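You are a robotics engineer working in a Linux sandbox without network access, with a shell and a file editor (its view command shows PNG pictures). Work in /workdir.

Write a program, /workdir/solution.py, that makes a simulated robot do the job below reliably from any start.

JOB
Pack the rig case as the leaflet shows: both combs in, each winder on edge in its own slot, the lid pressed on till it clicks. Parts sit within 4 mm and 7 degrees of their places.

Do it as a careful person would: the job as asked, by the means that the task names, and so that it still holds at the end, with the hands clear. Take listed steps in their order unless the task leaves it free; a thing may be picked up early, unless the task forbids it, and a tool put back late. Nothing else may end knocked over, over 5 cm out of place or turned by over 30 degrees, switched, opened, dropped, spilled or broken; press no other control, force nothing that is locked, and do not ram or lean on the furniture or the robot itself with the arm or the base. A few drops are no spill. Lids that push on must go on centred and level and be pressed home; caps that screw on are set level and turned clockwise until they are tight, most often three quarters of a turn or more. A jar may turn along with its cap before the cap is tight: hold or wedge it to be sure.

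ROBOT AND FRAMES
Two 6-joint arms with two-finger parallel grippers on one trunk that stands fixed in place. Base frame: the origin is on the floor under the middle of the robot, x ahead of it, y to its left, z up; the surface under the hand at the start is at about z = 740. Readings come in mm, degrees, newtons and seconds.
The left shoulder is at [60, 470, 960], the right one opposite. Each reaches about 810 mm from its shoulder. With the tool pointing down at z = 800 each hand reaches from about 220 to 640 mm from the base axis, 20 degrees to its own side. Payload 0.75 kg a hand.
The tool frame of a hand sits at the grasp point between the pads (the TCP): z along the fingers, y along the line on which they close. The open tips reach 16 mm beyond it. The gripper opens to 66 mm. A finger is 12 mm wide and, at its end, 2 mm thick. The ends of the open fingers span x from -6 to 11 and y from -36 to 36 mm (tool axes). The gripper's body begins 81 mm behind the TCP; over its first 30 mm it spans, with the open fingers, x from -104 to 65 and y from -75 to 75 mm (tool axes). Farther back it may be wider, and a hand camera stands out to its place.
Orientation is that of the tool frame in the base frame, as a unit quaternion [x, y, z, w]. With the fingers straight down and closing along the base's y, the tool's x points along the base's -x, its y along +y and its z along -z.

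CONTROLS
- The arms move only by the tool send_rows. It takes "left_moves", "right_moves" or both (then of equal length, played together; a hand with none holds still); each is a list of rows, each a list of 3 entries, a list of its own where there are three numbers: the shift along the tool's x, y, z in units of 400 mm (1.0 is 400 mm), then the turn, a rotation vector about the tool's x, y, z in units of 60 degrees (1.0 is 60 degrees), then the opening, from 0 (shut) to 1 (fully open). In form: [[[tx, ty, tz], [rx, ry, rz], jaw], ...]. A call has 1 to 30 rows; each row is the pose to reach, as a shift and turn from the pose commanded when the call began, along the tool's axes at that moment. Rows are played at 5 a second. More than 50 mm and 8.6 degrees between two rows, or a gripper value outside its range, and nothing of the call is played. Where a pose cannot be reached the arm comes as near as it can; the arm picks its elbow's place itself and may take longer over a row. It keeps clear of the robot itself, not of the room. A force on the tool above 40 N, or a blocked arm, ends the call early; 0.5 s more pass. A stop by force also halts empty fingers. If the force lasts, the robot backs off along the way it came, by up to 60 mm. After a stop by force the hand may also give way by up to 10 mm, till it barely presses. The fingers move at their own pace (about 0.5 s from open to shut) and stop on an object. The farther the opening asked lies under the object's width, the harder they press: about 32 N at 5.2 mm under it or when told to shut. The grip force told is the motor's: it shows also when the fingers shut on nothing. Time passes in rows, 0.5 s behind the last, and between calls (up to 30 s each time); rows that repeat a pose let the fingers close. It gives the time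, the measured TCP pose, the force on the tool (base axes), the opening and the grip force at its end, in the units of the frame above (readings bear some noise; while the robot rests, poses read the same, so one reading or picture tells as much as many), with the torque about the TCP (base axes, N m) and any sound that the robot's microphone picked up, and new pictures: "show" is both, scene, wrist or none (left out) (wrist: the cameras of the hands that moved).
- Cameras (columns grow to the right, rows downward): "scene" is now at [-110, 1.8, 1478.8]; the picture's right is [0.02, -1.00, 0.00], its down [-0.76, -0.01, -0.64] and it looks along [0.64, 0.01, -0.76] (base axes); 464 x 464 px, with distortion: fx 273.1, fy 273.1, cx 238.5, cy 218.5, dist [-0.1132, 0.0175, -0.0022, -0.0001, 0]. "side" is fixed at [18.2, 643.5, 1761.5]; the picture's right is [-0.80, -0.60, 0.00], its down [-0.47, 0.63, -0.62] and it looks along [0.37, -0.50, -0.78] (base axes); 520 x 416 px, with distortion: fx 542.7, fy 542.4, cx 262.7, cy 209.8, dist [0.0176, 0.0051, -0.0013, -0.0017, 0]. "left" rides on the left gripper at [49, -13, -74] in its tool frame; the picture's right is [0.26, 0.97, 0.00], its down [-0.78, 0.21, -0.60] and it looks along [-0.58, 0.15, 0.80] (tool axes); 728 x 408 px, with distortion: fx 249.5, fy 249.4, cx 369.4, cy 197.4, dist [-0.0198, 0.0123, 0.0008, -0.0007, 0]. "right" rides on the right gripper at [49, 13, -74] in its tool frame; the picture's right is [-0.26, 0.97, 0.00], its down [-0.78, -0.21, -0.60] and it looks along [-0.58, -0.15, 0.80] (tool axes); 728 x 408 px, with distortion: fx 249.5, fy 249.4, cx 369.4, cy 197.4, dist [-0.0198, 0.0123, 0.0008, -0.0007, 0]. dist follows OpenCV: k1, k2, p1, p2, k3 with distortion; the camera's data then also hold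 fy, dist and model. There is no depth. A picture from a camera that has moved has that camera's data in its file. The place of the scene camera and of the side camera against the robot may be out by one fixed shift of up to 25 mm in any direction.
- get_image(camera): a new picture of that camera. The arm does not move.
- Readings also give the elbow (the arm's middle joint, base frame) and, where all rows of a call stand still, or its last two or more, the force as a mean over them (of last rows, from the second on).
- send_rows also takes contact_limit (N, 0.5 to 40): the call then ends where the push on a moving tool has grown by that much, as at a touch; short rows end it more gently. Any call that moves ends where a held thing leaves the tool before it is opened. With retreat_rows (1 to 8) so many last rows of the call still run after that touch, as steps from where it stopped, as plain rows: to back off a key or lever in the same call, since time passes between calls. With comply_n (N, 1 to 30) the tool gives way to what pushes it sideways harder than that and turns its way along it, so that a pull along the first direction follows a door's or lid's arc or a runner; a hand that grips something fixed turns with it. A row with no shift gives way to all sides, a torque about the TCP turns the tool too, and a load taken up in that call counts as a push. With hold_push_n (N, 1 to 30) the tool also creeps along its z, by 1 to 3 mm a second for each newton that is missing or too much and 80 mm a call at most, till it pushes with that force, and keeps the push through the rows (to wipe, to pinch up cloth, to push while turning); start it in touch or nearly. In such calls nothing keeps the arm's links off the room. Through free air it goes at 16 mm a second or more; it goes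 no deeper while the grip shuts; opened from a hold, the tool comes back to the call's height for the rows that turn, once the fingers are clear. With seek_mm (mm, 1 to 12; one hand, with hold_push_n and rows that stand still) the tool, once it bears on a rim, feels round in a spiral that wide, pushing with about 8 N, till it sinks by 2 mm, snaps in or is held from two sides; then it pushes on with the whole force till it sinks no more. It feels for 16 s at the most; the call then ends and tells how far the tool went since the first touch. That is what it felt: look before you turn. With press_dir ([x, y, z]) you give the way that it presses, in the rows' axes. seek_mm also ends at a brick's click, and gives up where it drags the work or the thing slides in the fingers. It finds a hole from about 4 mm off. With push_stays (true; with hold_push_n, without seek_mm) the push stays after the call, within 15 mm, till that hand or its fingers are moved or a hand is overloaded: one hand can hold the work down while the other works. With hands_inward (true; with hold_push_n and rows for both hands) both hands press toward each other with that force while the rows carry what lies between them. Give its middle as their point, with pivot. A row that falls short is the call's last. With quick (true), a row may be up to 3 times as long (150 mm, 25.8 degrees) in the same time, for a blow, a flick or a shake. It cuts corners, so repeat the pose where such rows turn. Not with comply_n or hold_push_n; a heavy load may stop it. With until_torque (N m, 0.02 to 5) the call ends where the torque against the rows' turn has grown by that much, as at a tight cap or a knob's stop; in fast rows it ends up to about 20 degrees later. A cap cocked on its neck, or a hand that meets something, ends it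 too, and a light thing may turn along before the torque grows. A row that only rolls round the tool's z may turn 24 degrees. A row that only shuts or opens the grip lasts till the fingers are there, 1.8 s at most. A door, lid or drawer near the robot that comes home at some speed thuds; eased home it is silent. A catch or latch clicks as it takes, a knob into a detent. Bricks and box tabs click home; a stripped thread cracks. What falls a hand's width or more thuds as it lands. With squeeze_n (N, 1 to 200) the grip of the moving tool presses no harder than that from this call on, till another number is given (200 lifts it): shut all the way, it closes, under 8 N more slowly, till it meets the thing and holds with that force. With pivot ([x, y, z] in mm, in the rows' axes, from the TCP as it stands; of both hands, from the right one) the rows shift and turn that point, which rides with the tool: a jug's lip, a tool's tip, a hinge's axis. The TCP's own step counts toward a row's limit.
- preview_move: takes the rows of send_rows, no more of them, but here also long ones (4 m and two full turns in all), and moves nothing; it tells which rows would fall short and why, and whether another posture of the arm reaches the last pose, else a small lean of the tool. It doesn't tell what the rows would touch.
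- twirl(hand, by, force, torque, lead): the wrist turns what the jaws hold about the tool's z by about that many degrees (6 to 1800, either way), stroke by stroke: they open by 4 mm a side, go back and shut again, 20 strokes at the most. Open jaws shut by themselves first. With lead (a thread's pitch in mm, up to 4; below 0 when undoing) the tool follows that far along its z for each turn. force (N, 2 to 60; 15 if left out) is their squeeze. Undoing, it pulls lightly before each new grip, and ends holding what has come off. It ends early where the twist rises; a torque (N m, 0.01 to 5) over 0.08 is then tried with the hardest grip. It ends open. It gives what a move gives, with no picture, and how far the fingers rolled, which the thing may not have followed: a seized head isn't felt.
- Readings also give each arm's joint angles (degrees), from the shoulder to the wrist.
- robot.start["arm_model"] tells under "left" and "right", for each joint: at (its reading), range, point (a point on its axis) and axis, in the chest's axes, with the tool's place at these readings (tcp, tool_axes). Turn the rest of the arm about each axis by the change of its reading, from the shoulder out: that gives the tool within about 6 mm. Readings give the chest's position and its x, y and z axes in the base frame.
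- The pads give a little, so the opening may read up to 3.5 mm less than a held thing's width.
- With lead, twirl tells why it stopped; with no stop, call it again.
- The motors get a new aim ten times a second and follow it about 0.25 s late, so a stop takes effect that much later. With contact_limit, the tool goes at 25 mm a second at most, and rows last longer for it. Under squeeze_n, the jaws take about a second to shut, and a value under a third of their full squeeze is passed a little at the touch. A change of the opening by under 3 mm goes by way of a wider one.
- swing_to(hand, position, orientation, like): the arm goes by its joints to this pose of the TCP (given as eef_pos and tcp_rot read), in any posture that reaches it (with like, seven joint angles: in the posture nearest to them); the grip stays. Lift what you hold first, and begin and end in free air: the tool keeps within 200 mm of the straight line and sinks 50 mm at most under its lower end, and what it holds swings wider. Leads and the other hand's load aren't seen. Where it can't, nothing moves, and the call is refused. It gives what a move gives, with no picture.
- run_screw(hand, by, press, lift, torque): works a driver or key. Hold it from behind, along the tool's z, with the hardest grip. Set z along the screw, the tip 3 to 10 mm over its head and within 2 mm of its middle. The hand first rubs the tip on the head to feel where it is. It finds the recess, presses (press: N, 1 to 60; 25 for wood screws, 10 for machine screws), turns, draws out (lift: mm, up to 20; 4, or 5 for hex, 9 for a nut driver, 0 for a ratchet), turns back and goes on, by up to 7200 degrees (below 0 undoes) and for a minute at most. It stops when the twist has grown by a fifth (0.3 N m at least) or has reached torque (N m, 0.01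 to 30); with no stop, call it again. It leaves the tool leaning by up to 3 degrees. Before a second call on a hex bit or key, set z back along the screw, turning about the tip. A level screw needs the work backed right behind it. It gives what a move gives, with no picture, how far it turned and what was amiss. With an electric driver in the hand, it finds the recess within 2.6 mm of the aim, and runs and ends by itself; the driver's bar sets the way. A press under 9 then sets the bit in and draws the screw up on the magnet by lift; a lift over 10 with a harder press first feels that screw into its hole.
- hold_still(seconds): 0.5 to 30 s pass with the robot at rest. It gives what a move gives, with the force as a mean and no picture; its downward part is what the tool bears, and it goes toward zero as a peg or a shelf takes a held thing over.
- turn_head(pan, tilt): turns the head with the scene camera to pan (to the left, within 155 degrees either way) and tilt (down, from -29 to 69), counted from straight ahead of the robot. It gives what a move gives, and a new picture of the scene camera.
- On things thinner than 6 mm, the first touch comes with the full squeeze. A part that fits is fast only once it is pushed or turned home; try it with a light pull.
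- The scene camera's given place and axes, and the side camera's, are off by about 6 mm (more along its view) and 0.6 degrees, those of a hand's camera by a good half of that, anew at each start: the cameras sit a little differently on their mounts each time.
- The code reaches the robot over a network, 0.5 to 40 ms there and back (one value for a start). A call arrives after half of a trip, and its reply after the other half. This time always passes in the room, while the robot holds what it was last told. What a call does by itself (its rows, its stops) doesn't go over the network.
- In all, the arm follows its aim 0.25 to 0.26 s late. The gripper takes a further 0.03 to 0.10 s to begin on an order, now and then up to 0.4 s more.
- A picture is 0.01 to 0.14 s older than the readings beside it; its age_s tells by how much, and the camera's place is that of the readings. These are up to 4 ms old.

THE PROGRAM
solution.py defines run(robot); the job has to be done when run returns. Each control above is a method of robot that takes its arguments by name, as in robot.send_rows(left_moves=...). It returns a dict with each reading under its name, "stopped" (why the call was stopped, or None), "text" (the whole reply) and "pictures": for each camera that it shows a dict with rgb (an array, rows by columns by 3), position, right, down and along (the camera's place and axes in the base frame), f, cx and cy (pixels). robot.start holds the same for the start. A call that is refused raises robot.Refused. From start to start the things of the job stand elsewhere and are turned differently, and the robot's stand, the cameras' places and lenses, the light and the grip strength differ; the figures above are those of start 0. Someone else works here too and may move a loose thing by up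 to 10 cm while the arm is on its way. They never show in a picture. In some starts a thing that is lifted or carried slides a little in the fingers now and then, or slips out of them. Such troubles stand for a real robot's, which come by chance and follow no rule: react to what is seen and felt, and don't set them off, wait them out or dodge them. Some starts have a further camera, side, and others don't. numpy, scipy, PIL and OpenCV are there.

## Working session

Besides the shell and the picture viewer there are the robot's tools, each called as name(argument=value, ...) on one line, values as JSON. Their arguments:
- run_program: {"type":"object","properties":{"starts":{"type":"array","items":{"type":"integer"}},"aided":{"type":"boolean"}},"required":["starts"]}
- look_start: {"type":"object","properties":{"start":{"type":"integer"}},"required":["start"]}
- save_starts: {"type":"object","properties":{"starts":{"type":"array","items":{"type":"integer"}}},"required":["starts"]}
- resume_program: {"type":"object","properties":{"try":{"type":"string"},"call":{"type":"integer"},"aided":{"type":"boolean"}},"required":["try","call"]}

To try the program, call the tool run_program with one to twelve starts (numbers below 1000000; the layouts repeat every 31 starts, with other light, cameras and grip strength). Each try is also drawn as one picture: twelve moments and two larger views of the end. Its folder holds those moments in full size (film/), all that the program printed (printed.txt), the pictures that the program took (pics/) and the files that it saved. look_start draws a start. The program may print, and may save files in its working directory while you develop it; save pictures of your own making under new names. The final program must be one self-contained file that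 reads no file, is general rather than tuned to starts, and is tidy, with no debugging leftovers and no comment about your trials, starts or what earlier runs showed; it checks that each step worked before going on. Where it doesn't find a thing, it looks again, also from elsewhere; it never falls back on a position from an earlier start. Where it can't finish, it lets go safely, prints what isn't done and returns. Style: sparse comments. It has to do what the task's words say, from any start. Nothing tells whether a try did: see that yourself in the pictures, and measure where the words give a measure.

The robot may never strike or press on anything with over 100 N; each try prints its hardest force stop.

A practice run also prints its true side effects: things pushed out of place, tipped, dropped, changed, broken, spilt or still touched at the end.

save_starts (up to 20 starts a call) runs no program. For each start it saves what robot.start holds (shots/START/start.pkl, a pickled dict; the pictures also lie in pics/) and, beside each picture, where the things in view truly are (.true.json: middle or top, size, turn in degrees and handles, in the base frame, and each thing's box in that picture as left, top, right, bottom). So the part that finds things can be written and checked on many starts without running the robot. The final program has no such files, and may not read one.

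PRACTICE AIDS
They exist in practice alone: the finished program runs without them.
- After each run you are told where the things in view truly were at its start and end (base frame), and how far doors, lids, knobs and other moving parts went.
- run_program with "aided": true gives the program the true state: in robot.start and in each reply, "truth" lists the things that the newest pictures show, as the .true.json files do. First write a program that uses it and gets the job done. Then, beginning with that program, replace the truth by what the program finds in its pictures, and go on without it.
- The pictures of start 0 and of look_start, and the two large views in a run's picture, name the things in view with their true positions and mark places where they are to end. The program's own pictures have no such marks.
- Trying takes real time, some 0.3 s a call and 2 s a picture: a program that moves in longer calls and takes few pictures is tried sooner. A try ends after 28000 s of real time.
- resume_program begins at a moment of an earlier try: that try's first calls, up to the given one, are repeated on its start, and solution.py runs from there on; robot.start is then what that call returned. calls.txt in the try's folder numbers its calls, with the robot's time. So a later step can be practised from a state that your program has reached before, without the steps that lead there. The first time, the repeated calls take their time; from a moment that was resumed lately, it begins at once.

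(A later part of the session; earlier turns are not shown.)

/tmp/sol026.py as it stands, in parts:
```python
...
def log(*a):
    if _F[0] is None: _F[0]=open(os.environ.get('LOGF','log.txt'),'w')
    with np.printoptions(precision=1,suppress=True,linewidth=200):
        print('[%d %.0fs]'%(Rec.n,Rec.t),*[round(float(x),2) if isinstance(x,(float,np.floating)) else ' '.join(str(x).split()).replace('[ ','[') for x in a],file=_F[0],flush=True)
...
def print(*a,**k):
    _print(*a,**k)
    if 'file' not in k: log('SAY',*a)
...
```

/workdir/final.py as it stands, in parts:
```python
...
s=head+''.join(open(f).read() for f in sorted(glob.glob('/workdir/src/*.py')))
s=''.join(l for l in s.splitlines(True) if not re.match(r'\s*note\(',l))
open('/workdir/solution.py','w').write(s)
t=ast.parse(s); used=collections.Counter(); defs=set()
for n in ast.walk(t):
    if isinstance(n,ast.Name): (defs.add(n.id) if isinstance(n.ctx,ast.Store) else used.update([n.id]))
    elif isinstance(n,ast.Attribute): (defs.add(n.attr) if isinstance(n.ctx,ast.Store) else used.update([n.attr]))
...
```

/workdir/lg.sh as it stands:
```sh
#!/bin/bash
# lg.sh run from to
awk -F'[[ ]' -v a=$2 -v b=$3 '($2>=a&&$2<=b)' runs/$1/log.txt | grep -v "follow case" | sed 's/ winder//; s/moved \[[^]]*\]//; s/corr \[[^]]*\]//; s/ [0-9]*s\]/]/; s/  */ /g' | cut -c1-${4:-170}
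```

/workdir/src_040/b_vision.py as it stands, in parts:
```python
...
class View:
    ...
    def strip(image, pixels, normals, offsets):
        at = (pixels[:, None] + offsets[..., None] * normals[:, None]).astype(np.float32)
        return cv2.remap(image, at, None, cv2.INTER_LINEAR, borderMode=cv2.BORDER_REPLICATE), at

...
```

run_program(starts=[34102,34124,34126,34103,34106,34110,34118,34123,34127,34128,34112,34125])

```text
start 34102: the program ran to its end; ended at 866 s after 550 calls; force stops 0; side effects: none; picture: runs/040_start34102/film.png
truly, at the start (base frame, mm): slotted comb middle [311.0, -110.0, 755.0], turned -178.0 degrees; long red winder middle [474.0, 157.0, 767.0], turned -90.0 degrees; long yellow winder middle [520.0, 157.0, 767.0], turned -90.0 degrees; long blue winder middle [344.0, 156.0, 767.0], turned 121.0 degrees; long orange winder middle [652.0, 57.0, 755.0], turned -90.0 degrees; long green winder middle [428.0, 157.0, 767.0], turned -90.0 degrees; slotted comb middle [630.0, -126.0, 760.0], turned 6.0 degrees; short blue winder middle [670.0, 196.0, 751.0], turned -116.0 degrees; short green winder middle [600.0, 35.0, 767.0], turned -90.0 degrees; short orange winder middle [375.0, -170.0, 767.0], turned 103.0 degrees; short red winder middle [375.0, 57.0, 767.0], turned 17.0 degrees; short yellow winder middle [508.0, 35.0, 767.0], turned -90.0 degrees; case lid middle [480.0, -444.0, 777.0], turned -21.0 degrees; case kit board middle [482.0, -155.0, 750.0], turned -90.0 degrees; rig case middle [507.0, -155.0, 764.0], turned -90.0 degrees; red boot sock middle [527.0, 331.0, 743.0], its own corners (two of the hem, then the upper outer ends) [[708.0, 287.0, 746.0], [533.0, 415.0, 741.0], [333.0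, 316.0, 742.0], [370.0, 250.0, 746.0]], the middle of its top edge [555.0, 319.0, 742.0], 100% lying open
truly, at the end (base frame, mm): slotted comb middle [508.0, -109.0, 764.0], turned -90.0 degrees; long red winder middle [456.0, -110.0, 774.0], turned -90.0 degrees; long yellow winder middle [482.0, -110.0, 774.0], turned -91.0 degrees; long blue winder middle [508.0, -109.0, 774.0], turned -89.0 degrees; long orange winder middle [535.0, -108.0, 774.0], turned 90.0 degrees; long green winder middle [560.0, -108.0, 774.0], turned -90.0 degrees; slotted comb middle [507.0, -223.0, 764.0], turned -90.0 degrees; short blue winder middle [455.0, -223.0, 774.0], turned -90.0 degrees; short green winder middle [481.0, -222.0, 774.0], turned -90.0 degrees; short orange winder middle [507.0, -223.0, 774.0], turned -90.0 degrees; short red winder middle [533.0, -223.0, 774.0], turned 90.0 degrees; short yellow winder middle [559.0, -224.0, 774.0], turned -90.0 degrees; case lid middle [508.0, -154.0, 795.0], turned 90.0 degrees; red boot sock middle [527.0, 394.0, 745.0], its own corners (two of the hem, then the upper outer ends) [[708.0, 350.0, 748.0], [534.0, 478.0, 743.0], [334.0, 378.0, 743.0], [370.0, 315.0, 752.0]], the middle of its top edge [555.0, 383.0, 746.0], 100% lying open; red boot sock middle [527.0, 331.0, 743.0], its own corners (two of the hem, then the upper outer ends) [[708.0, 287.0, 746.0], [533.0, 415.0, 741.0], [333.0, 316.0, 742.0], [370.0, 250.0, 746.0]], the middle of its top edge [555.0, 319.0, 742.0], 100% lying open
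short blue winder: stopped in row 1 (left hand): the held thing left the tool; the commanded pose is now the measured one
short blue winder: not where it was
The case is packed and its lid has clicked.

start 34124: the program ran to its end; ended at 796 s after 521 calls; force stops 0; side effects: none; picture: runs/040_start34124/film.png
truly, at the start (base frame, mm): slotted comb middle [356.0, 100.0, 760.0], turned -175.0 degrees; long red winder middle [474.0, 257.0, 767.0], turned -90.0 degrees; long yellow winder middle [520.0, 257.0, 767.0], turned -90.0 degrees; long blue winder middle [293.0, 248.0, 745.0], turned 103.0 degrees; long orange winder middle [566.0, 257.0, 767.0], turned -90.0 degrees; long green winder middle [432.0, 192.0, 767.0], turned 95.0 degrees; slotted comb middle [364.0, -93.0, 760.0], turned 160.0 degrees; short blue winder middle [669.0, 248.0, 745.0], turned 75.0 degrees; short green winder middle [655.0, 42.0, 755.0], turned 91.0 degrees; short orange winder middle [462.0, 135.0, 767.0], turned -90.0 degrees; short red winder middle [293.0, 78.0, 755.0], turned 92.0 degrees; short yellow winder middle [367.0, 303.0, 767.0], turned 68.0 degrees; case lid middle [530.0, -297.0, 777.0], turned -172.0 degrees; case kit board middle [482.0, -55.0, 750.0], turned -90.0 degrees; rig case middle [507.0, -55.0, 764.0], turned -90.0 degrees
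truly, at the end (base frame, mm): slotted comb middle [507.0, -9.0, 764.0], turned 90.0 degrees; long red winder middle [456.0, -9.0, 774.0], turned -90.0 degrees; long yellow winder middle [482.0, -8.0, 774.0], turned -90.0 degrees; long blue winder middle [508.0, -8.0, 774.0], turned 90.0 degrees; long orange winder middle [534.0, -9.0, 774.0], turned -90.0 degrees; long green winder middle [560.0, -9.0, 774.0], turned 91.0 degrees; slotted comb middle [508.0, -123.0, 764.0], turned -90.0 degrees; short blue winder middle [456.0, -123.0, 774.0], turned 90.0 degrees; short green winder middle [482.0, -122.0, 774.0], turned 90.0 degrees; short orange winder middle [508.0, -123.0, 774.0], turned -90.0 degrees; short red winder middle [534.0, -123.0, 774.0], turned 90.0 degrees; short yellow winder middle [560.0, -123.0, 774.0], turned -90.0 degrees; case lid middle [508.0, -54.0, 796.0], turned -90.0 degrees; red boot sock middle [527.0, 494.0, 745.0], its own corners (two of the hem, then the upper outer ends) [[708.0, 450.0, 748.0], [534.0, 578.0, 743.0], [334.0, 478.0, 743.0], [370.0, 415.0, 752.0]], the middle of its top edge [555.0, 483.0, 746.0], 100% lying open; red boot sock middle [527.0, 431.0, 743.0], its own corners (two of the hem, then the upper outer ends) [[708.0, 387.0, 746.0], [533.0, 515.0, 741.0], [333.0, 416.0, 742.0], [370.0, 350.0, 746.0]], the middle of its top edge [555.0, 419.0, 742.0], 100% lying open
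The case is packed and its lid has clicked.

start 34126: the program ran to its end; ended at 851 s after 558 calls; force stops 0; side effects: none; picture: runs/040_start34126/film.png
truly, at the start (base frame, mm): slotted comb middle [364.0, -49.0, 760.0], turned 0.0 degrees; long red winder middle [474.0, 157.0, 767.0], turned -90.0 degrees; long yellow winder middle [520.0, 157.0, 767.0], turned -90.0 degrees; long blue winder middle [326.0, 138.0, 767.0], turned 78.0 degrees; long orange winder middle [566.0, 157.0, 767.0], turned -90.0 degrees; long green winder middle [405.0, 159.0, 767.0], turned 80.0 degrees; slotted comb middle [359.0, -365.0, 760.0], turned -129.0 degrees; short blue winder middle [664.0, -182.0, 745.0], turned 86.0 degrees; short green winder middle [630.0, 28.0, 767.0], turned -96.0 degrees; short orange winder middle [462.0, 35.0, 767.0], turned -90.0 degrees; short red winder middle [300.0, -60.0, 755.0], turned 92.0 degrees; short yellow winder middle [649.0, 150.0, 766.0], turned 175.0 degrees; case lid middle [562.0, -425.0, 777.0], turned 79.0 degrees; rig case middle [507.0, -155.0, 764.0], turned -90.0 degrees; case kit board middle [482.0, -155.0, 750.0], turned -90.0 degrees; red boot sock middle [527.0, 331.0, 743.0], its own corners (two of the hem, then the upper outer ends) [[708.0, 287.0, 746.0], [533.0, 415.0, 741.0], [333.0, 316.0, 742.0], [370.0, 250.0, 746.0]], the middle of its top edge [555.0, 319.0, 742.0], 100% lying open
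truly, at the end (base frame, mm): slotted comb middle [508.0, -109.0, 764.0], turned -90.0 degrees; long red winder middle [456.0, -108.0, 774.0], turned -90.0 degrees; long yellow winder middle [482.0, -108.0, 774.0], turned -91.0 degrees; long blue winder middle [508.0, -108.0, 774.0], turned 91.0 degrees; long orange winder middle [534.0, -108.0, 774.0], turned -90.0 degrees; long green winder middle [560.0, -108.0, 774.0], turned 91.0 degrees; slotted comb middle [508.0, -224.0, 764.0], turned -90.0 degrees; short blue winder middle [457.0, -223.0, 774.0], turned 90.0 degrees; short green winder middle [482.0, -222.0, 774.0], turned -90.0 degrees; short orange winder middle [508.0, -224.0, 774.0], turned 90.0 degrees; short red winder middle [534.0, -223.0, 774.0], turned -90.0 degrees; short yellow winder middle [560.0, -223.0, 774.0], turned 90.0 degrees; case lid middle [508.0, -155.0, 795.0], turned -90.0 degrees; red boot sock middle [527.0, 394.0, 745.0], its own corners (two of the hem, then the upper outer ends) [[708.0, 350.0, 748.0], [534.0, 478.0, 743.0], [334.0, 378.0, 743.0], [370.0, 315.0, 752.0]], the middle of its top edge [555.0, 383.0, 746.0], 100% lying open; red boot sock middle [527.0, 331.0, 743.0], its own corners (two of the hem, then the upper outer ends) [[708.0, 287.0, 746.0], [533.0, 415.0, 741.0], [333.0, 316.0, 742.0], [370.0, 250.0, 746.0]], the middle of its top edge [555.0, 319.0, 742.0], 100% lying open
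The case is packed and its lid has clicked.

start 34103: the program ran to its end; ended at 837 s after 530 calls; force stops 0; side effects: none; picture: runs/040_start34103/film.png
truly, at the start (base frame, mm): slotted comb middle [334.0, 163.0, 760.0], turned 15.0 degrees; long red winder middle [474.0, 357.0, 767.0], turned -90.0 degrees; long yellow winder middle [520.0, 357.0, 767.0], turned -90.0 degrees; long blue winder middle [342.0, 369.0, 767.0], turned 33.0 degrees; long orange winder middle [653.0, 355.0, 765.0], turned -159.0 degrees; long green winder middle [428.0, 357.0, 767.0], turned -90.0 degrees; slotted comb middle [364.0, -21.0, 760.0], turned 0.0 degrees; short blue winder middle [325.0, 279.0, 767.0], turned 160.0 degrees; short green winder middle [667.0, 106.0, 745.0], turned -97.0 degrees; short orange winder middle [462.0, 235.0, 767.0], turned -90.0 degrees; short red winder middle [391.0, 148.0, 767.0], turned -91.0 degrees; short yellow winder middle [300.0, 8.0, 745.0], turned -100.0 degrees; case lid middle [439.0, -249.0, 777.0], turned -36.0 degrees; case kit board middle [482.0, 45.0, 750.0], turned -90.0 degrees; rig case middle [507.0, 45.0, 764.0], turned -90.0 degrees; red boot sock middle [527.0, 531.0, 743.0], its own corners (two of the hem, then the upper outer ends) [[708.0, 488.0, 746.0], [533.0, 615.0, 741.0], [332.0, 516.0, 742.0], [370.0, 450.0, 746.0]], the middle of its top edge [555.0, 520.0, 742.0], 100% lying open
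truly, at the end (base frame, mm): slotted comb middle [508.0, 90.0, 764.0], turned -90.0 degrees; long red winder middle [456.0, 91.0, 774.0], turned -90.0 degrees; long yellow winder middle [482.0, 89.0, 774.0], turned -90.0 degrees; long blue winder middle [508.0, 91.0, 774.0], turned 90.0 degrees; long orange winder middle [534.0, 89.0, 774.0], turned 90.0 degrees; long green winder middle [560.0, 89.0, 774.0], turned -90.0 degrees; slotted comb middle [508.0, -25.0, 764.0], turned 90.0 degrees; short blue winder middle [456.0, -24.0, 774.0], turned -90.0 degrees; short green winder middle [481.0, -25.0, 774.0], turned 90.0 degrees; short orange winder middle [508.0, -25.0, 774.0], turned -90.0 degrees; short red winder middle [534.0, -26.0, 774.0], turned -90.0 degrees; short yellow winder middle [560.0, -24.0, 774.0], turned -90.0 degrees; case lid middle [508.0, 45.0, 795.0], turned 90.0 degrees; red boot sock middle [527.0, 531.0, 743.0], its own corners (two of the hem, then the upper outer ends) [[708.0, 488.0, 746.0], [533.0, 615.0, 741.0], [332.0, 516.0, 742.0], [370.0, 450.0, 746.0]], the middle of its top edge [555.0, 520.0, 742.0], 100% lying open; red boot sock middle [527.0, 594.0, 745.0], its own corners (two of the hem, then the upper outer ends) [[707.0, 551.0, 748.0], [533.0, 678.0, 743.0], [334.0, 578.0, 743.0], [370.0, 515.0, 752.0]], the middle of its top edge [555.0, 584.0, 746.0], 100% lying open
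comb: not where it was
The case is packed and its lid has clicked.

start 34106: the program ran to its end; ended at 902 s after 591 calls; force stops 0; side effects: none; picture: runs/040_start34106/film.png
truly, at the start (base frame, mm): slotted comb middle [364.0, 39.0, 760.0], turned -149.0 degrees; long red winder middle [474.0, 207.0, 767.0], turned -90.0 degrees; long yellow winder middle [520.0, 207.0, 767.0], turned -90.0 degrees; long blue winder middle [382.0, 207.0, 767.0], turned -90.0 degrees; long orange winder middle [566.0, 207.0, 767.0], turned -90.0 degrees; long green winder middle [428.0, 207.0, 767.0], turned -90.0 degrees; slotted comb middle [352.0, -181.0, 760.0], turned 28.0 degrees; short blue winder middle [662.0, 148.0, 745.0], turned 97.0 degrees; short green winder middle [577.0, 72.0, 767.0], turned -96.0 degrees; short orange winder middle [462.0, 85.0, 767.0], turned -90.0 degrees; short red winder middle [344.0, 215.0, 767.0], turned -86.0 degrees; short yellow winder middle [678.0, 226.0, 751.0], turned -135.0 degrees; case lid middle [452.0, -395.0, 777.0], turned 0.0 degrees; rig case middle [507.0, -105.0, 764.0], turned -90.0 degrees; case kit board middle [482.0, -105.0, 750.0], turned -90.0 degrees
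truly, at the end (base frame, mm): slotted comb middle [507.0, -59.0, 764.0], turned 90.0 degrees; long red winder middle [456.0, -60.0, 774.0], turned -90.0 degrees; long yellow winder middle [481.0, -60.0, 774.0], turned -90.0 degrees; long blue winder middle [508.0, -58.0, 774.0], turned -90.0 degrees; long orange winder middle [533.0, -59.0, 774.0], turned -91.0 degrees; long green winder middle [560.0, -57.0, 774.0], turned -90.0 degrees; slotted comb middle [507.0, -173.0, 764.0], turned -90.0 degrees; short blue winder middle [455.0, -172.0, 774.0], turned 90.0 degrees; short green winder middle [481.0, -172.0, 774.0], turned -90.0 degrees; short orange winder middle [507.0, -173.0, 774.0], turned -90.0 degrees; short red winder middle [532.0, -173.0, 774.0], turned -90.0 degrees; short yellow winder middle [558.0, -173.0, 774.0], turned -90.0 degrees; case lid middle [508.0, -104.0, 795.0], turned -90.0 degrees; red boot sock middle [527.0, 444.0, 745.0], its own corners (two of the hem, then the upper outer ends) [[707.0, 401.0, 748.0], [533.0, 528.0, 743.0], [334.0, 428.0, 743.0], [370.0, 365.0, 752.0]], the middle of its top edge [555.0, 434.0, 746.0], 100% lying open; red boot sock middle [527.0, 381.0, 743.0], its own corners (two of the hem, then the upper outer ends) [[708.0, 338.0, 746.0], [533.0, 465.0, 741.0], [332.0, 366.0, 742.0], [370.0, 300.0, 746.0]], the middle of its top edge [555.0, 370.0, 742.0], 100% lying open
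long orange winder: does not sit right
The case is packed and its lid has clicked.

start 34110: the program ran to its end; ended at 768 s after 526 calls; force stops 0; side effects: none; picture: runs/040_start34110/film.png
truly, at the start (base frame, mm): slotted comb middle [428.0, 57.0, 760.0], turned -167.0 degrees; long red winder middle [524.0, 307.0, 767.0], turned -90.0 degrees; long yellow winder middle [570.0, 307.0, 767.0], turned -90.0 degrees; long blue winder middle [386.0, 323.0, 767.0], turned 86.0 degrees; long orange winder middle [701.0, 172.0, 755.0], turned -89.0 degrees; long green winder middle [478.0, 307.0, 767.0], turned -90.0 degrees; slotted comb middle [349.0, 34.0, 748.0], turned -176.0 degrees; short blue winder middle [724.0, 294.0, 755.0], turned 99.0 degrees; short green winder middle [650.0, 185.0, 767.0], turned -90.0 degrees; short orange winder middle [512.0, 185.0, 767.0], turned -90.0 degrees; short red winder middle [387.0, 218.0, 767.0], turned -15.0 degrees; short yellow winder middle [558.0, 185.0, 767.0], turned -90.0 degrees; case lid middle [567.0, -338.0, 777.0], turned 24.0 degrees; case kit board middle [532.0, -5.0, 750.0], turned -90.0 degrees; rig case middle [557.0, -5.0, 764.0], turned -90.0 degrees; red boot sock middle [577.0, 544.0, 745.0], its own corners (two of the hem, then the upper outer ends) [[758.0, 500.0, 748.0], [584.0, 628.0, 743.0], [384.0, 528.0, 743.0], [420.0, 465.0, 752.0]], the middle of its top edge [605.0, 533.0, 746.0], 100% lying open
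truly, at the end (base frame, mm): slotted comb middle [558.0, 41.0, 764.0], turned -90.0 degrees; long red winder middle [506.0, 40.0, 774.0], turned -90.0 degrees; long yellow winder middle [532.0, 40.0, 774.0], turned -89.0 degrees; long blue winder middle [558.0, 40.0, 774.0], turned 90.0 degrees; long orange winder middle [584.0, 41.0, 774.0], turned -89.0 degrees; long green winder middle [610.0, 41.0, 774.0], turned -90.0 degrees; slotted comb middle [558.0, -74.0, 764.0], turned 90.0 degrees; short blue winder middle [506.0, -74.0, 774.0], turned 89.0 degrees; short green winder middle [532.0, -73.0, 774.0], turned -90.0 degrees; short orange winder middle [558.0, -73.0, 774.0], turned -90.0 degrees; short red winder middle [584.0, -74.0, 774.0], turned 90.0 degrees; short yellow winder middle [610.0, -74.0, 774.0], turned -90.0 degrees; case lid middle [558.0, -4.0, 796.0], turned 90.0 degrees; red boot sock middle [577.0, 481.0, 743.0], its own corners (two of the hem, then the upper outer ends) [[758.0, 437.0, 746.0], [583.0, 565.0, 741.0], [383.0, 466.0, 742.0], [420.0, 400.0, 746.0]], the middle of its top edge [605.0, 469.0, 742.0], 100% lying open; red boot sock middle [577.0, 544.0, 745.0], its own corners (two of the hem, then the upper outer ends) [[758.0, 500.0, 748.0], [584.0, 628.0, 743.0], [384.0, 528.0, 743.0], [420.0, 465.0, 752.0]], the middle of its top edge [605.0, 533.0, 746.0], 100% lying open
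The case is packed and its lid has clicked.

start 34118: the program ran to its end; ended at 655 s after 444 calls; force stops 0; side effects: none; picture: runs/040_start34118/film.png
truly, at the start (base frame, mm): slotted comb middle [364.0, 151.0, 760.0], turned 0.0 degrees; long red winder middle [474.0, 357.0, 767.0], turned -90.0 degrees; long yellow winder middle [520.0, 357.0, 767.0], turned -90.0 degrees; long blue winder middle [382.0, 357.0, 767.0], turned -90.0 degrees; long orange winder middle [566.0, 357.0, 767.0], turned -90.0 degrees; long green winder middle [338.0, 309.0, 767.0], turned -96.0 degrees; slotted comb middle [305.0, -55.0, 755.0], turned -5.0 degrees; short blue winder middle [616.0, 368.0, 767.0], turned 62.0 degrees; short green winder middle [600.0, 235.0, 767.0], turned -90.0 degrees; short orange winder middle [492.0, 204.0, 767.0], turned 179.0 degrees; short red winder middle [308.0, 146.0, 755.0], turned -91.0 degrees; short yellow winder middle [332.0, 41.0, 767.0], turned 1.0 degrees; case lid middle [492.0, -291.0, 777.0], turned 96.0 degrees; case kit board middle [482.0, 45.0, 750.0], turned -90.0 degrees; rig case middle [507.0, 45.0, 764.0], turned -90.0 degrees; red boot sock middle [527.0, 531.0, 743.0], its own corners (two of the hem, then the upper outer ends) [[708.0, 487.0, 746.0], [533.0, 615.0, 741.0], [333.0, 516.0, 742.0], [370.0, 450.0, 746.0]], the middle of its top edge [555.0, 519.0, 742.0], 100% lying open
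truly, at the end (base frame, mm): slotted comb middle [507.0, 90.0, 764.0], turned -90.0 degrees; long red winder middle [455.0, 91.0, 774.0], turned -90.0 degrees; long yellow winder middle [481.0, 89.0, 774.0], turned -90.0 degrees; long blue winder middle [507.0, 90.0, 774.0], turned 90.0 degrees; long orange winder middle [533.0, 91.0, 774.0], turned -90.0 degrees; long green winder middle [559.0, 91.0, 774.0], turned -90.0 degrees; slotted comb middle [508.0, -24.0, 764.0], turned 90.0 degrees; short blue winder middle [456.0, -24.0, 774.0], turned -90.0 degrees; short green winder middle [482.0, -24.0, 774.0], turned -90.0 degrees; short orange winder middle [508.0, -24.0, 774.0], turned 90.0 degrees; short red winder middle [534.0, -23.0, 774.0], turned -90.0 degrees; short yellow winder middle [560.0, -24.0, 774.0], turned 90.0 degrees; case lid middle [507.0, 45.0, 796.0], turned -90.0 degrees; red boot sock middle [527.0, 531.0, 743.0], its own corners (two of the hem, then the upper outer ends) [[708.0, 487.0, 746.0], [533.0, 615.0, 741.0], [333.0, 516.0, 742.0], [370.0, 450.0, 746.0]], the middle of its top edge [555.0, 519.0, 742.0], 100% lying open; red boot sock middle [527.0, 594.0, 745.0], its own corners (two of the hem, then the upper outer ends) [[708.0, 550.0, 748.0], [534.0, 678.0, 743.0], [334.0, 578.0, 743.0], [370.0, 515.0, 752.0]], the middle of its top edge [555.0, 583.0, 746.0], 100% lying open
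The case is packed and its lid has clicked.

start 34123: the program ran to its end; ended at 782 s after 503 calls; force stops 0; side effects: none; picture: runs/040_start34123/film.png
truly, at the start (base frame, mm): slotted comb middle [368.0, 73.0, 760.0], turned 4.0 degrees; long red winder middle [474.0, 307.0, 767.0], turned -90.0 degrees; long yellow winder middle [307.0, 83.0, 745.0], turned -90.0 degrees; long blue winder middle [382.0, 307.0, 767.0], turned -90.0 degrees; long orange winder middle [299.0, 284.0, 755.0], turned -85.0 degrees; long green winder middle [428.0, 307.0, 767.0], turned -90.0 degrees; slotted comb middle [349.0, -87.0, 760.0], turned 147.0 degrees; short blue winder middle [628.0, 311.0, 767.0], turned 4.0 degrees; short green winder middle [600.0, 185.0, 767.0], turned -90.0 degrees; short orange winder middle [462.0, 185.0, 767.0], turned -90.0 degrees; short red winder middle [639.0, 215.0, 767.0], turned 91.0 degrees; short yellow winder middle [579.0, 369.0, 767.0], turned 30.0 degrees; case lid middle [446.0, -352.0, 777.0], turned 42.0 degrees; rig case middle [507.0, -5.0, 764.0], turned -90.0 degrees; case kit board middle [482.0, -5.0, 750.0], turned -90.0 degrees
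truly, at the end (base frame, mm): slotted comb middle [508.0, 41.0, 764.0], turned -90.0 degrees; long red winder middle [456.0, 41.0, 774.0], turned -90.0 degrees; long yellow winder middle [482.0, 41.0, 774.0], turned -90.0 degrees; long blue winder middle [508.0, 41.0, 774.0], turned -89.0 degrees; long orange winder middle [534.0, 39.0, 774.0], turned 90.0 degrees; long green winder middle [560.0, 40.0, 774.0], turned -90.0 degrees; slotted comb middle [507.0, -74.0, 764.0], turned -90.0 degrees; short blue winder middle [455.0, -73.0, 774.0], turned -90.0 degrees; short green winder middle [481.0, -75.0, 774.0], turned -90.0 degrees; short orange winder middle [507.0, -73.0, 774.0], turned -91.0 degrees; short red winder middle [533.0, -73.0, 774.0], turned 90.0 degrees; short yellow winder middle [559.0, -74.0, 774.0], turned 90.0 degrees; case lid middle [508.0, -4.0, 796.0], turned -90.0 degrees; red boot sock middle [527.0, 481.0, 743.0], its own corners (two of the hem, then the upper outer ends) [[708.0, 437.0, 746.0], [533.0, 565.0, 741.0], [333.0, 466.0, 742.0], [370.0, 400.0, 746.0]], the middle of its top edge [555.0, 469.0, 742.0], 100% lying open; red boot sock middle [527.0, 544.0, 745.0], its own corners (two of the hem, then the upper outer ends) [[708.0, 500.0, 748.0], [534.0, 628.0, 743.0], [334.0, 528.0, 743.0], [370.0, 465.0, 752.0]], the middle of its top edge [555.0, 533.0, 746.0], 100% lying open
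The case is packed and its lid has clicked.

start 34127: the program ran to its end; ended at 1024 s after 656 calls; force stops 0; side effects: none; picture: runs/040_start34127/film.png
truly, at the start (base frame, mm): slotted comb middle [414.0, 101.0, 760.0], turned 0.0 degrees; long red winder middle [524.0, 307.0, 767.0], turned -90.0 degrees; long yellow winder middle [641.0, 356.0, 767.0], turned -176.0 degrees; long blue winder middle [432.0, 307.0, 767.0], turned -90.0 degrees; long orange winder middle [344.0, 264.0, 745.0], turned -83.0 degrees; long green winder middle [478.0, 307.0, 767.0], turned -90.0 degrees; slotted comb middle [400.0, -43.0, 760.0], turned -120.0 degrees; short blue winder middle [689.0, 90.0, 767.0], turned 74.0 degrees; short green winder middle [673.0, 255.0, 767.0], turned 113.0 degrees; short orange winder middle [512.0, 185.0, 767.0], turned -90.0 degrees; short red winder middle [354.0, 66.0, 745.0], turned 89.0 degrees; short yellow winder middle [581.0, 147.0, 767.0], turned -1.0 degrees; case lid middle [529.0, -334.0, 777.0], turned -55.0 degrees; case kit board middle [532.0, -5.0, 750.0], turned -90.0 degrees; rig case middle [557.0, -5.0, 764.0], turned -90.0 degrees
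truly, at the end (base frame, mm): slotted comb middle [558.0, 41.0, 764.0], turned 90.0 degrees; long red winder middle [506.0, 41.0, 774.0], turned -90.0 degrees; long yellow winder middle [532.0, 40.0, 774.0], turned 90.0 degrees; long blue winder middle [558.0, 40.0, 774.0], turned -90.0 degrees; long orange winder middle [584.0, 42.0, 774.0], turned 90.0 degrees; long green winder middle [610.0, 39.0, 774.0], turned -90.0 degrees; slotted comb middle [558.0, -73.0, 764.0], turned 90.0 degrees; short blue winder middle [506.0, -72.0, 774.0], turned 91.0 degrees; short green winder middle [532.0, -72.0, 774.0], turned 90.0 degrees; short orange winder middle [558.0, -73.0, 774.0], turned -90.0 degrees; short red winder middle [584.0, -73.0, 774.0], turned -90.0 degrees; short yellow winder middle [610.0, -74.0, 774.0], turned -90.0 degrees; case lid middle [558.0, -4.0, 796.0], turned 90.0 degrees; red boot sock middle [577.0, 481.0, 743.0], its own corners (two of the hem, then the upper outer ends) [[758.0, 437.0, 746.0], [583.0, 565.0, 741.0], [383.0, 466.0, 742.0], [420.0, 400.0, 746.0]], the middle of its top edge [605.0, 469.0, 742.0], 100% lying open; red boot sock middle [577.0, 544.0, 745.0], its own corners (two of the hem, then the upper outer ends) [[758.0, 500.0, 748.0], [584.0, 628.0, 743.0], [384.0, 528.0, 743.0], [420.0, 465.0, 752.0]], the middle of its top edge [605.0, 533.0, 746.0], 100% lying open
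The case is packed and its lid has clicked.

start 34128: the program ran to its end; ended at 802 s after 531 calls; force stops 0; side effects: none; picture: runs/040_start34128/film.png
truly, at the start (base frame, mm): slotted comb middle [364.0, 101.0, 760.0], turned 0.0 degrees; long red winder middle [474.0, 307.0, 767.0], turned -90.0 degrees; long yellow winder middle [520.0, 307.0, 767.0], turned -90.0 degrees; long blue winder middle [382.0, 307.0, 767.0], turned -90.0 degrees; long orange winder middle [666.0, 238.0, 745.0], turned 94.0 degrees; long green winder middle [428.0, 307.0, 767.0], turned -90.0 degrees; slotted comb middle [344.0, -88.0, 760.0], turned -145.0 degrees; short blue winder middle [587.0, 365.0, 767.0], turned 25.0 degrees; short green winder middle [618.0, 96.0, 767.0], turned -98.0 degrees; short orange winder middle [297.0, 200.0, 745.0], turned -92.0 degrees; short red winder middle [416.0, 185.0, 767.0], turned -90.0 degrees; short yellow winder middle [508.0, 185.0, 767.0], turned -90.0 degrees; case lid middle [520.0, -329.0, 777.0], turned -174.0 degrees; case kit board middle [482.0, -5.0, 750.0], turned -90.0 degrees; rig case middle [507.0, -5.0, 764.0], turned -90.0 degrees
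truly, at the end (base frame, mm): slotted comb middle [507.0, 40.0, 764.0], turned -90.0 degrees; long red winder middle [454.0, 40.0, 774.0], turned -90.0 degrees; long yellow winder middle [480.0, 40.0, 774.0], turned -90.0 degrees; long blue winder middle [507.0, 40.0, 774.0], turned -90.0 degrees; long orange winder middle [532.0, 40.0, 774.0], turned -90.0 degrees; long green winder middle [559.0, 40.0, 774.0], turned -90.0 degrees; slotted comb middle [508.0, -74.0, 764.0], turned 90.0 degrees; short blue winder middle [456.0, -75.0, 774.0], turned -90.0 degrees; short green winder middle [482.0, -75.0, 774.0], turned -90.0 degrees; short orange winder middle [508.0, -74.0, 774.0], turned 90.0 degrees; short red winder middle [533.0, -74.0, 774.0], turned -90.0 degrees; short yellow winder middle [560.0, -74.0, 774.0], turned -90.0 degrees; case lid middle [507.0, -5.0, 796.0], turned 90.0 degrees; red boot sock middle [527.0, 481.0, 743.0], its own corners (two of the hem, then the upper outer ends) [[708.0, 437.0, 746.0], [533.0, 565.0, 741.0], [333.0, 466.0, 742.0], [370.0, 400.0, 746.0]], the middle of its top edge [555.0, 469.0, 742.0], 100% lying open; red boot sock middle [527.0, 544.0, 745.0], its own corners (two of the hem, then the upper outer ends) [[708.0, 500.0, 748.0], [534.0, 628.0, 743.0], [334.0, 528.0, 743.0], [370.0, 465.0, 752.0]], the middle of its top edge [555.0, 533.0, 746.0], 100% lying open
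The case is packed and its lid has clicked.

start 34112: the program ran to its end; ended at 764 s after 495 calls; force stops 0; side effects: none; picture: runs/040_start34112/film.png
truly, at the start (base frame, mm): slotted comb middle [247.0, -225.0, 755.0], turned 179.0 degrees; long red winder middle [424.0, 207.0, 767.0], turned -90.0 degrees; long yellow winder middle [470.0, 207.0, 767.0], turned -90.0 degrees; long blue winder middle [297.0, 220.0, 767.0], turned 75.0 degrees; long orange winder middle [516.0, 207.0, 767.0], turned -90.0 degrees; long green winder middle [260.0, -21.0, 755.0], turned -89.0 degrees; slotted comb middle [314.0, -171.0, 760.0], turned 0.0 degrees; short blue winder middle [578.0, 243.0, 767.0], turned 34.0 degrees; short green winder middle [576.0, 17.0, 767.0], turned 66.0 degrees; short orange winder middle [412.0, 85.0, 767.0], turned -90.0 degrees; short red winder middle [366.0, 85.0, 767.0], turned -90.0 degrees; short yellow winder middle [458.0, 85.0, 767.0], turned -90.0 degrees; case lid middle [410.0, -438.0, 777.0], turned 21.0 degrees; rig case middle [457.0, -105.0, 764.0], turned -90.0 degrees; case kit board middle [432.0, -105.0, 750.0], turned -90.0 degrees; red boot sock middle [477.0, 381.0, 743.0], its own corners (two of the hem, then the upper outer ends) [[658.0, 337.0, 746.0], [483.0, 465.0, 741.0], [283.0, 366.0, 742.0], [320.0, 300.0, 746.0]], the middle of its top edge [505.0, 369.0, 742.0], 100% lying open
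truly, at the end (base frame, mm): slotted comb middle [457.0, -175.0, 764.0], turned 90.0 degrees; long red winder middle [405.0, -59.0, 774.0], turned -90.0 degrees; long yellow winder middle [431.0, -62.0, 774.0], turned -90.0 degrees; long blue winder middle [457.0, -60.0, 774.0], turned -90.0 degrees; long orange winder middle [483.0, -59.0, 774.0], turned -90.0 degrees; long green winder middle [509.0, -61.0, 774.0], turned -90.0 degrees; slotted comb middle [457.0, -60.0, 764.0], turned -90.0 degrees; short blue winder middle [405.0, -175.0, 774.0], turned -90.0 degrees; short green winder middle [431.0, -175.0, 774.0], turned -90.0 degrees; short orange winder middle [457.0, -175.0, 774.0], turned -90.0 degrees; short red winder middle [483.0, -176.0, 774.0], turned 90.0 degrees; short yellow winder middle [509.0, -174.0, 774.0], turned -90.0 degrees; case lid middle [458.0, -105.0, 796.0], turned -90.0 degrees; red boot sock middle [477.0, 444.0, 745.0], its own corners (two of the hem, then the upper outer ends) [[658.0, 400.0, 748.0], [484.0, 528.0, 743.0], [284.0, 428.0, 743.0], [320.0, 365.0, 752.0]], the middle of its top edge [505.0, 433.0, 746.0], 100% lying open; red boot sock middle [477.0, 381.0, 743.0], its own corners (two of the hem, then the upper outer ends) [[658.0, 337.0, 746.0], [483.0, 465.0, 741.0], [283.0, 366.0, 742.0], [320.0, 300.0, 746.0]], the middle of its top edge [505.0, 369.0, 742.0], 100% lying open
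The case is packed and its lid has clicked.

start 34125: the program ran to its end; ended at 1366 s after 990 calls; force stops 0; side effects: none; picture: runs/040_start34125/film.png
truly, at the start (base frame, mm): slotted comb middle [414.0, 101.0, 760.0], turned 0.0 degrees; long red winder middle [524.0, 307.0, 767.0], turned -90.0 degrees; long yellow winder middle [570.0, 307.0, 767.0], turned -90.0 degrees; long blue winder middle [347.0, 318.0, 755.0], turned -89.0 degrees; long orange winder middle [616.0, 307.0, 767.0], turned -90.0 degrees; long green winder middle [406.0, 291.0, 767.0], turned 103.0 degrees; slotted comb middle [355.0, -23.0, 755.0], turned -175.0 degrees; short blue winder middle [679.0, 104.0, 767.0], turned -111.0 degrees; short green winder middle [678.0, 303.0, 767.0], turned -74.0 degrees; short orange winder middle [512.0, 185.0, 767.0], turned -90.0 degrees; short red winder middle [466.0, 185.0, 767.0], turned -90.0 degrees; short yellow winder middle [558.0, 185.0, 767.0], turned -90.0 degrees; case lid middle [508.0, -284.0, 777.0], turned 50.0 degrees; case kit board middle [532.0, -5.0, 750.0], turned -90.0 degrees; red boot sock middle [577.0, 481.0, 743.0], its own corners (two of the hem, then the upper outer ends) [[758.0, 438.0, 746.0], [583.0, 565.0, 741.0], [382.0, 466.0, 742.0], [420.0, 400.0, 746.0]], the middle of its top edge [605.0, 470.0, 742.0], 100% lying open; rig case middle [557.0, -5.0, 764.0], turned -90.0 degrees
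truly, at the end (base frame, mm): slotted comb middle [557.0, 41.0, 764.0], turned 90.0 degrees; long red winder middle [505.0, 41.0, 774.0], turned 91.0 degrees; long yellow winder middle [531.0, 41.0, 774.0], turned -90.0 degrees; long blue winder middle [557.0, 39.0, 774.0], turned 90.0 degrees; long orange winder middle [583.0, 41.0, 774.0], turned -88.0 degrees; long green winder middle [609.0, 40.0, 774.0], turned 90.0 degrees; slotted comb middle [557.0, -73.0, 764.0], turned -90.0 degrees; short blue winder middle [505.0, -72.0, 774.0], turned -90.0 degrees; short green winder middle [531.0, -71.0, 774.0], turned -90.0 degrees; short orange winder middle [557.0, -73.0, 774.0], turned -90.0 degrees; short red winder middle [583.0, -72.0, 774.0], turned -90.0 degrees; short yellow winder middle [609.0, -71.0, 774.0], turned -90.0 degrees; case lid middle [558.0, -4.0, 796.0], turned 90.0 degrees; red boot sock middle [577.0, 481.0, 743.0], its own corners (two of the hem, then the upper outer ends) [[758.0, 438.0, 746.0], [583.0, 565.0, 741.0], [382.0, 466.0, 742.0], [420.0, 400.0, 746.0]], the middle of its top edge [605.0, 470.0, 742.0], 100% lying open; red boot sock middle [577.0, 544.0, 745.0], its own corners (two of the hem, then the upper outer ends) [[757.0, 501.0, 748.0], [583.0, 628.0, 743.0], [384.0, 528.0, 743.0], [420.0, 465.0, 752.0]], the middle of its top edge [605.0, 534.0, 746.0], 100% lying open
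long green winder: does not sit right
long green winder: does not sit right
long green winder: does not sit right
The case is packed and its lid has clicked.
```

View /workdir/runs/040_start34125/film.png

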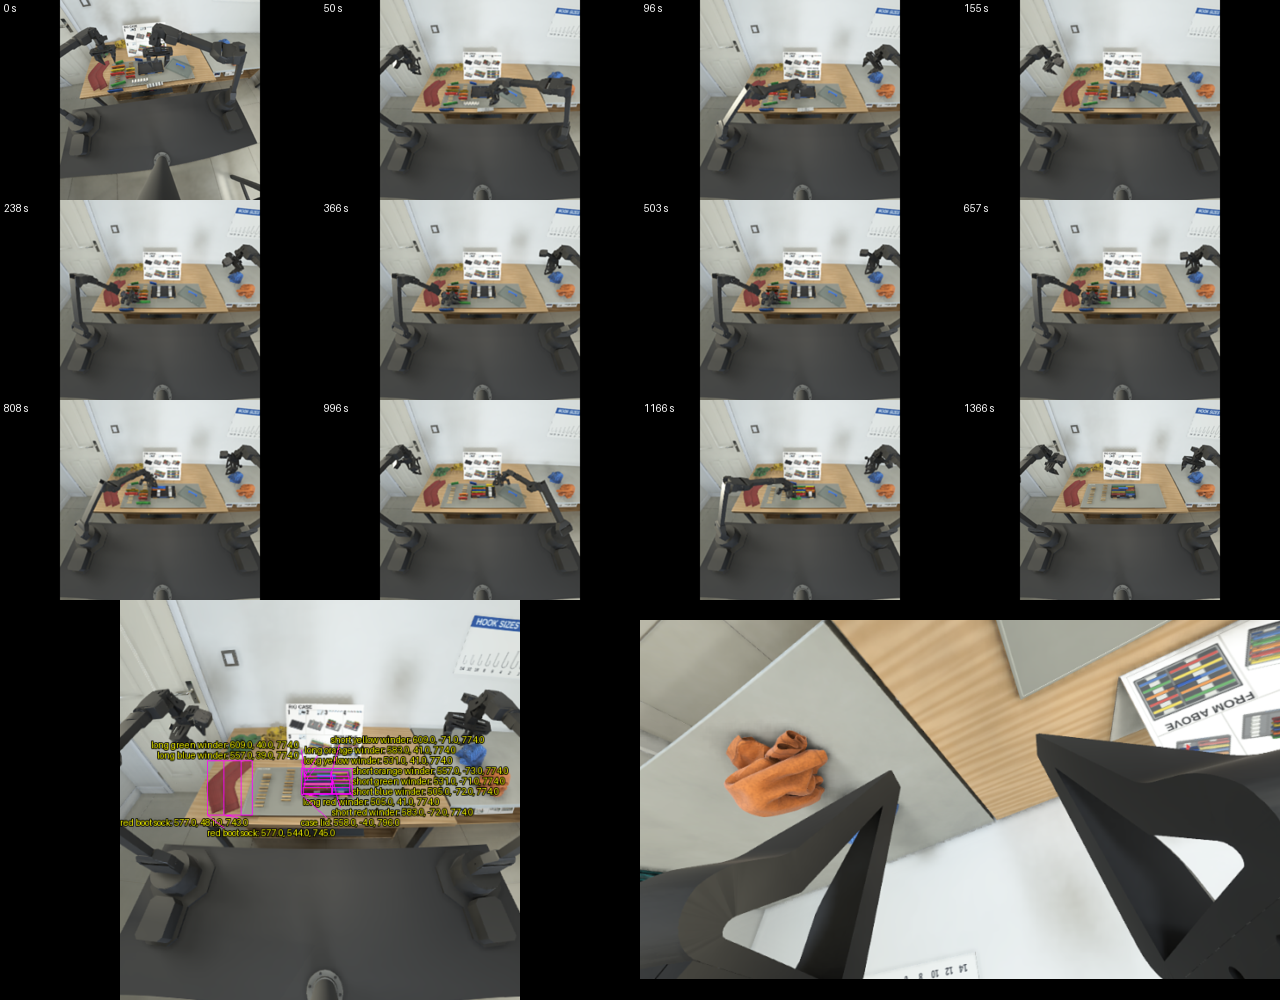

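```bash
cd /workdir; ls runs/040_start34125; sed -n 95,110p runs/040_start34125/calls.txt | cut -c1-220; cat pf.py; for r in runs/0[23]*; do n=${r##*start}; if [ $((n % 31)) -eq 25 ] && [ -f $r/log.txt ]; then echo $r; grep "PLAN long green" $r/log.txt | cut -c1-180; fi; done
```

```text
calls.txt
film
film.png
pics
printed.txt
solution.py
95 156.4 s send_rows
96 158.1 s send_rows
97 159.0 s send_rows
98 163.8 s send_rows
99 168.1 s send_rows
100 172.2 s send_rows
101 172.9 s send_rows
102 174.8 s send_rows
103 176.1 s send_rows
104 177.2 s send_rows
105 177.9 s send_rows
106 178.9 s send_rows
107 180.1 s send_rows
108 180.9 s send_rows
109 182.7 s send_rows
110 183.4 s send_rows
import sys,glob,cv2,numpy as np
d=glob.glob('runs/'+sys.argv[1])[0]; ims=[]
for n in eval(sys.argv[2]):
    im=cv2.imread(glob.glob('%s/pics/%03d_*.png'%(d,n))[0])
    im=np.ascontiguousarray(im[::-1,::-1]) if im.shape[1]==728 else cv2.resize(im[90:350],(728,408))
    cv2.putText(im,str(n),(5,20),0,.7,(0,255,0),2); ims.append(im)
while len(ims)>1 and len(ims)%2: ims.append(ims[0]*0)
cv2.imwrite('v/a.png',np.vstack([np.hstack(ims[i:i+2]) for i in range(0,len(ims),2)]))
runs/026_start9325
[101 159s] PLAN long green winder at [-151.3 296.3 15.3] left home cost 12.88 face 0 pad [-36. 0. 8.] pitch 40.0 skew [0. 0. 0.] goal [51.2 46. 21.9] lean 6.08
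[124 196s] PLAN long green winder at [-143. 178.8 17.8] left home cost 12.85 face 0 pad [-36. 0. 8.] pitch 40.0 skew [0. 0. 0.] goal [51.2 46. 21.9] lean 6.08
[147 224s] PLAN long green winder at [-142.7 178.3 15.8] left home cost 12.81 face 0 pad [-36. 0. 8.] pitch 40.0 skew [0. 0. 0.] goal [51.2 46. 21.9] lean 6.08
[170 251s] PLAN long green winder at [-145.1 179.6 15. ] left home cost 12.8 face 0 pad [-36. 0. 8.] pitch 40.0 skew [0. 0. 0.] goal [51.2 46. 21.9] lean 6.08
runs/034_start18625
[98 170s] PLAN long green winder at [-151.2 295.8 15.1] left home cost 11.6 face 0 pad [-24. 0. 8.] pitch 48.0 skew [0. 0. 0.] goal [51.8 45.3 21.9] lean 6.08
```

```bash
cd /workdir && export OMP_NUM_THREADS=1; ./lg.sh 026_start9325 101 185 150 | grep "PLAN\|held\|grasp\|SAY\|released"; echo; python3 - <<'E'
import glob,re
for f in sorted(glob.glob('runs/0[23]*/log.txt')):
    if int(f[5:8])<25: continue
    L=[l for l in open(f) if 'PLAN' in l or ' held ' in l or 'released' in l or 'SAY' in l]
    out=[]
    for i,l in enumerate(L[:-3]):
        if 'PLAN' in l and ' home ' in l and ' held ' in L[i+1] and 'released' in L[i+2] and 'PLAN' in L[i+3]:
            n=lambda s:s.split('PLAN ')[1].split(' at ')[0]
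            if n(l)==n(L[i+3]) and n(l)!='comb': out.append('%s %s cost %s held%s'%(l.split()[0],n(l)[:-7],l.split('cost ')[1].split()[0],L[i+1].split('held')[1].strip()))
    if out: print(f[5:-8],out)
E
python3 pf.py 040_start34125 "sorted(int(f[-13:-9].strip('/')) for f in glob.glob('runs/040_start34125/pics/*_left.png') if 125<int(f[-13:-9].strip('/'))<200)[:8]"
```

```text
[101] released off [-1.6 -1.1 0.2 1.1 -0.1 0.1]
[101] PLAN long green at [-151.3 296.3 15.3] left home cost 12.88 face 0 pad [-36. 0. 8.] pitch 40.0 skew [0. 0. 0.] goal [51.2 46. 21.9] lean 6.08
[110] grasp off [-0.3 0.2 -0.2 -0.4 -0.7 0.3]
[113] held [0. 5. -0.]
[124] released off [2. -1.2 2.8 0.1 -0.2 0.7]
[124] PLAN long green at [-143. 178.8 17.8] left home cost 12.85 face 0 pad [-36. 0. 8.] pitch 40.0 skew [0. 0. 0.] goal [51.2 46. 21.9] lean 6.08
[131] grasp off [-0.2 -0.1 0.9 -0. -0.1 0.3]
[134] held [-0. 6. -0.]
[147] released off [2.3 -1.7 0.8 0. -0.8 0.7]
[147] PLAN long green at [-142.7 178.3 15.8] left home cost 12.81 face 0 pad [-36. 0. 8.] pitch 40.0 skew [0. 0. 0.] goal [51.2 46. 21.9] lean 6.08
[155] grasp off [0. -1. 1. -0.2 1.1 -0.2]
[158] held [0. 4. 0.]
[170] released off [-0.1 -0.4 -0. -0.5 -0.1 0.4]
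[170] PLAN long green at [-145.1 179.6 15. ] left home cost 12.8 face 0 pad [-36. 0. 8.] pitch 40.0 skew [0. 0. 0.] goal [51.2 46. 21.9] lean 6.08
[177] grasp off [-0.3 -0.1 0.2 0.3 -0.4 0.2]
[180] held [0. 1. 0.]

025_start6210 ['[106 long green cost 14.76 held[-0. 1. 0.]', '[129 long green cost 15.44 held[-0. -3. 0.]', '[151 long green cost 15.38 held[-0. -1. 0.]', '[172 long green cost 15.43 held[-0. -2. 0.]', '[194 long green cost 16.15 held[-0. -0. 0.]', '[256 long green cost 15.14 held[-0. 0. -0.]']
026_start6204 ['[144 long orange cost 6.4 held[-0. 2. -0.]']
026_start9325 ['[101 long green cost 12.88 held[0. 5. -0.]', '[124 long green cost 12.85 held[-0. 6. -0.]', '[147 long green cost 12.81 held[0. 4. 0.]']
026_start9328 ['[567  cost 0.65 held[-0. -0. 0.]']
032_start9310 ['[171 long green cost 19.18 held[-0. 2. -0.]', '[194 long green cost 14.61 held[-0. -6. -0.]', '[563 short blue cost 15.59 held[0. 5. -0.]']
033_start18610 ['[437 short blue cost 13.54 held[0. 3. 0.]']
033_start24810 ['[444 short blue cost 13.29 held[0. 2. 0.]']
033_start27910 ['[97 long green cost 14.59 held[-0. -0. 0.]']
034_start18619 ['[250 long red cost 5.4 held[0. 3. -0.]']
036_start31004 ['[498 short blue cost 15.26 held[0. 2. 1.]']
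037_start12404 ['[374 short red cost 3.1 held[-0. -0. -0.]']
037_start12415 ['[330 short red cost 7.87 held[-0. 6. 0.]']
```

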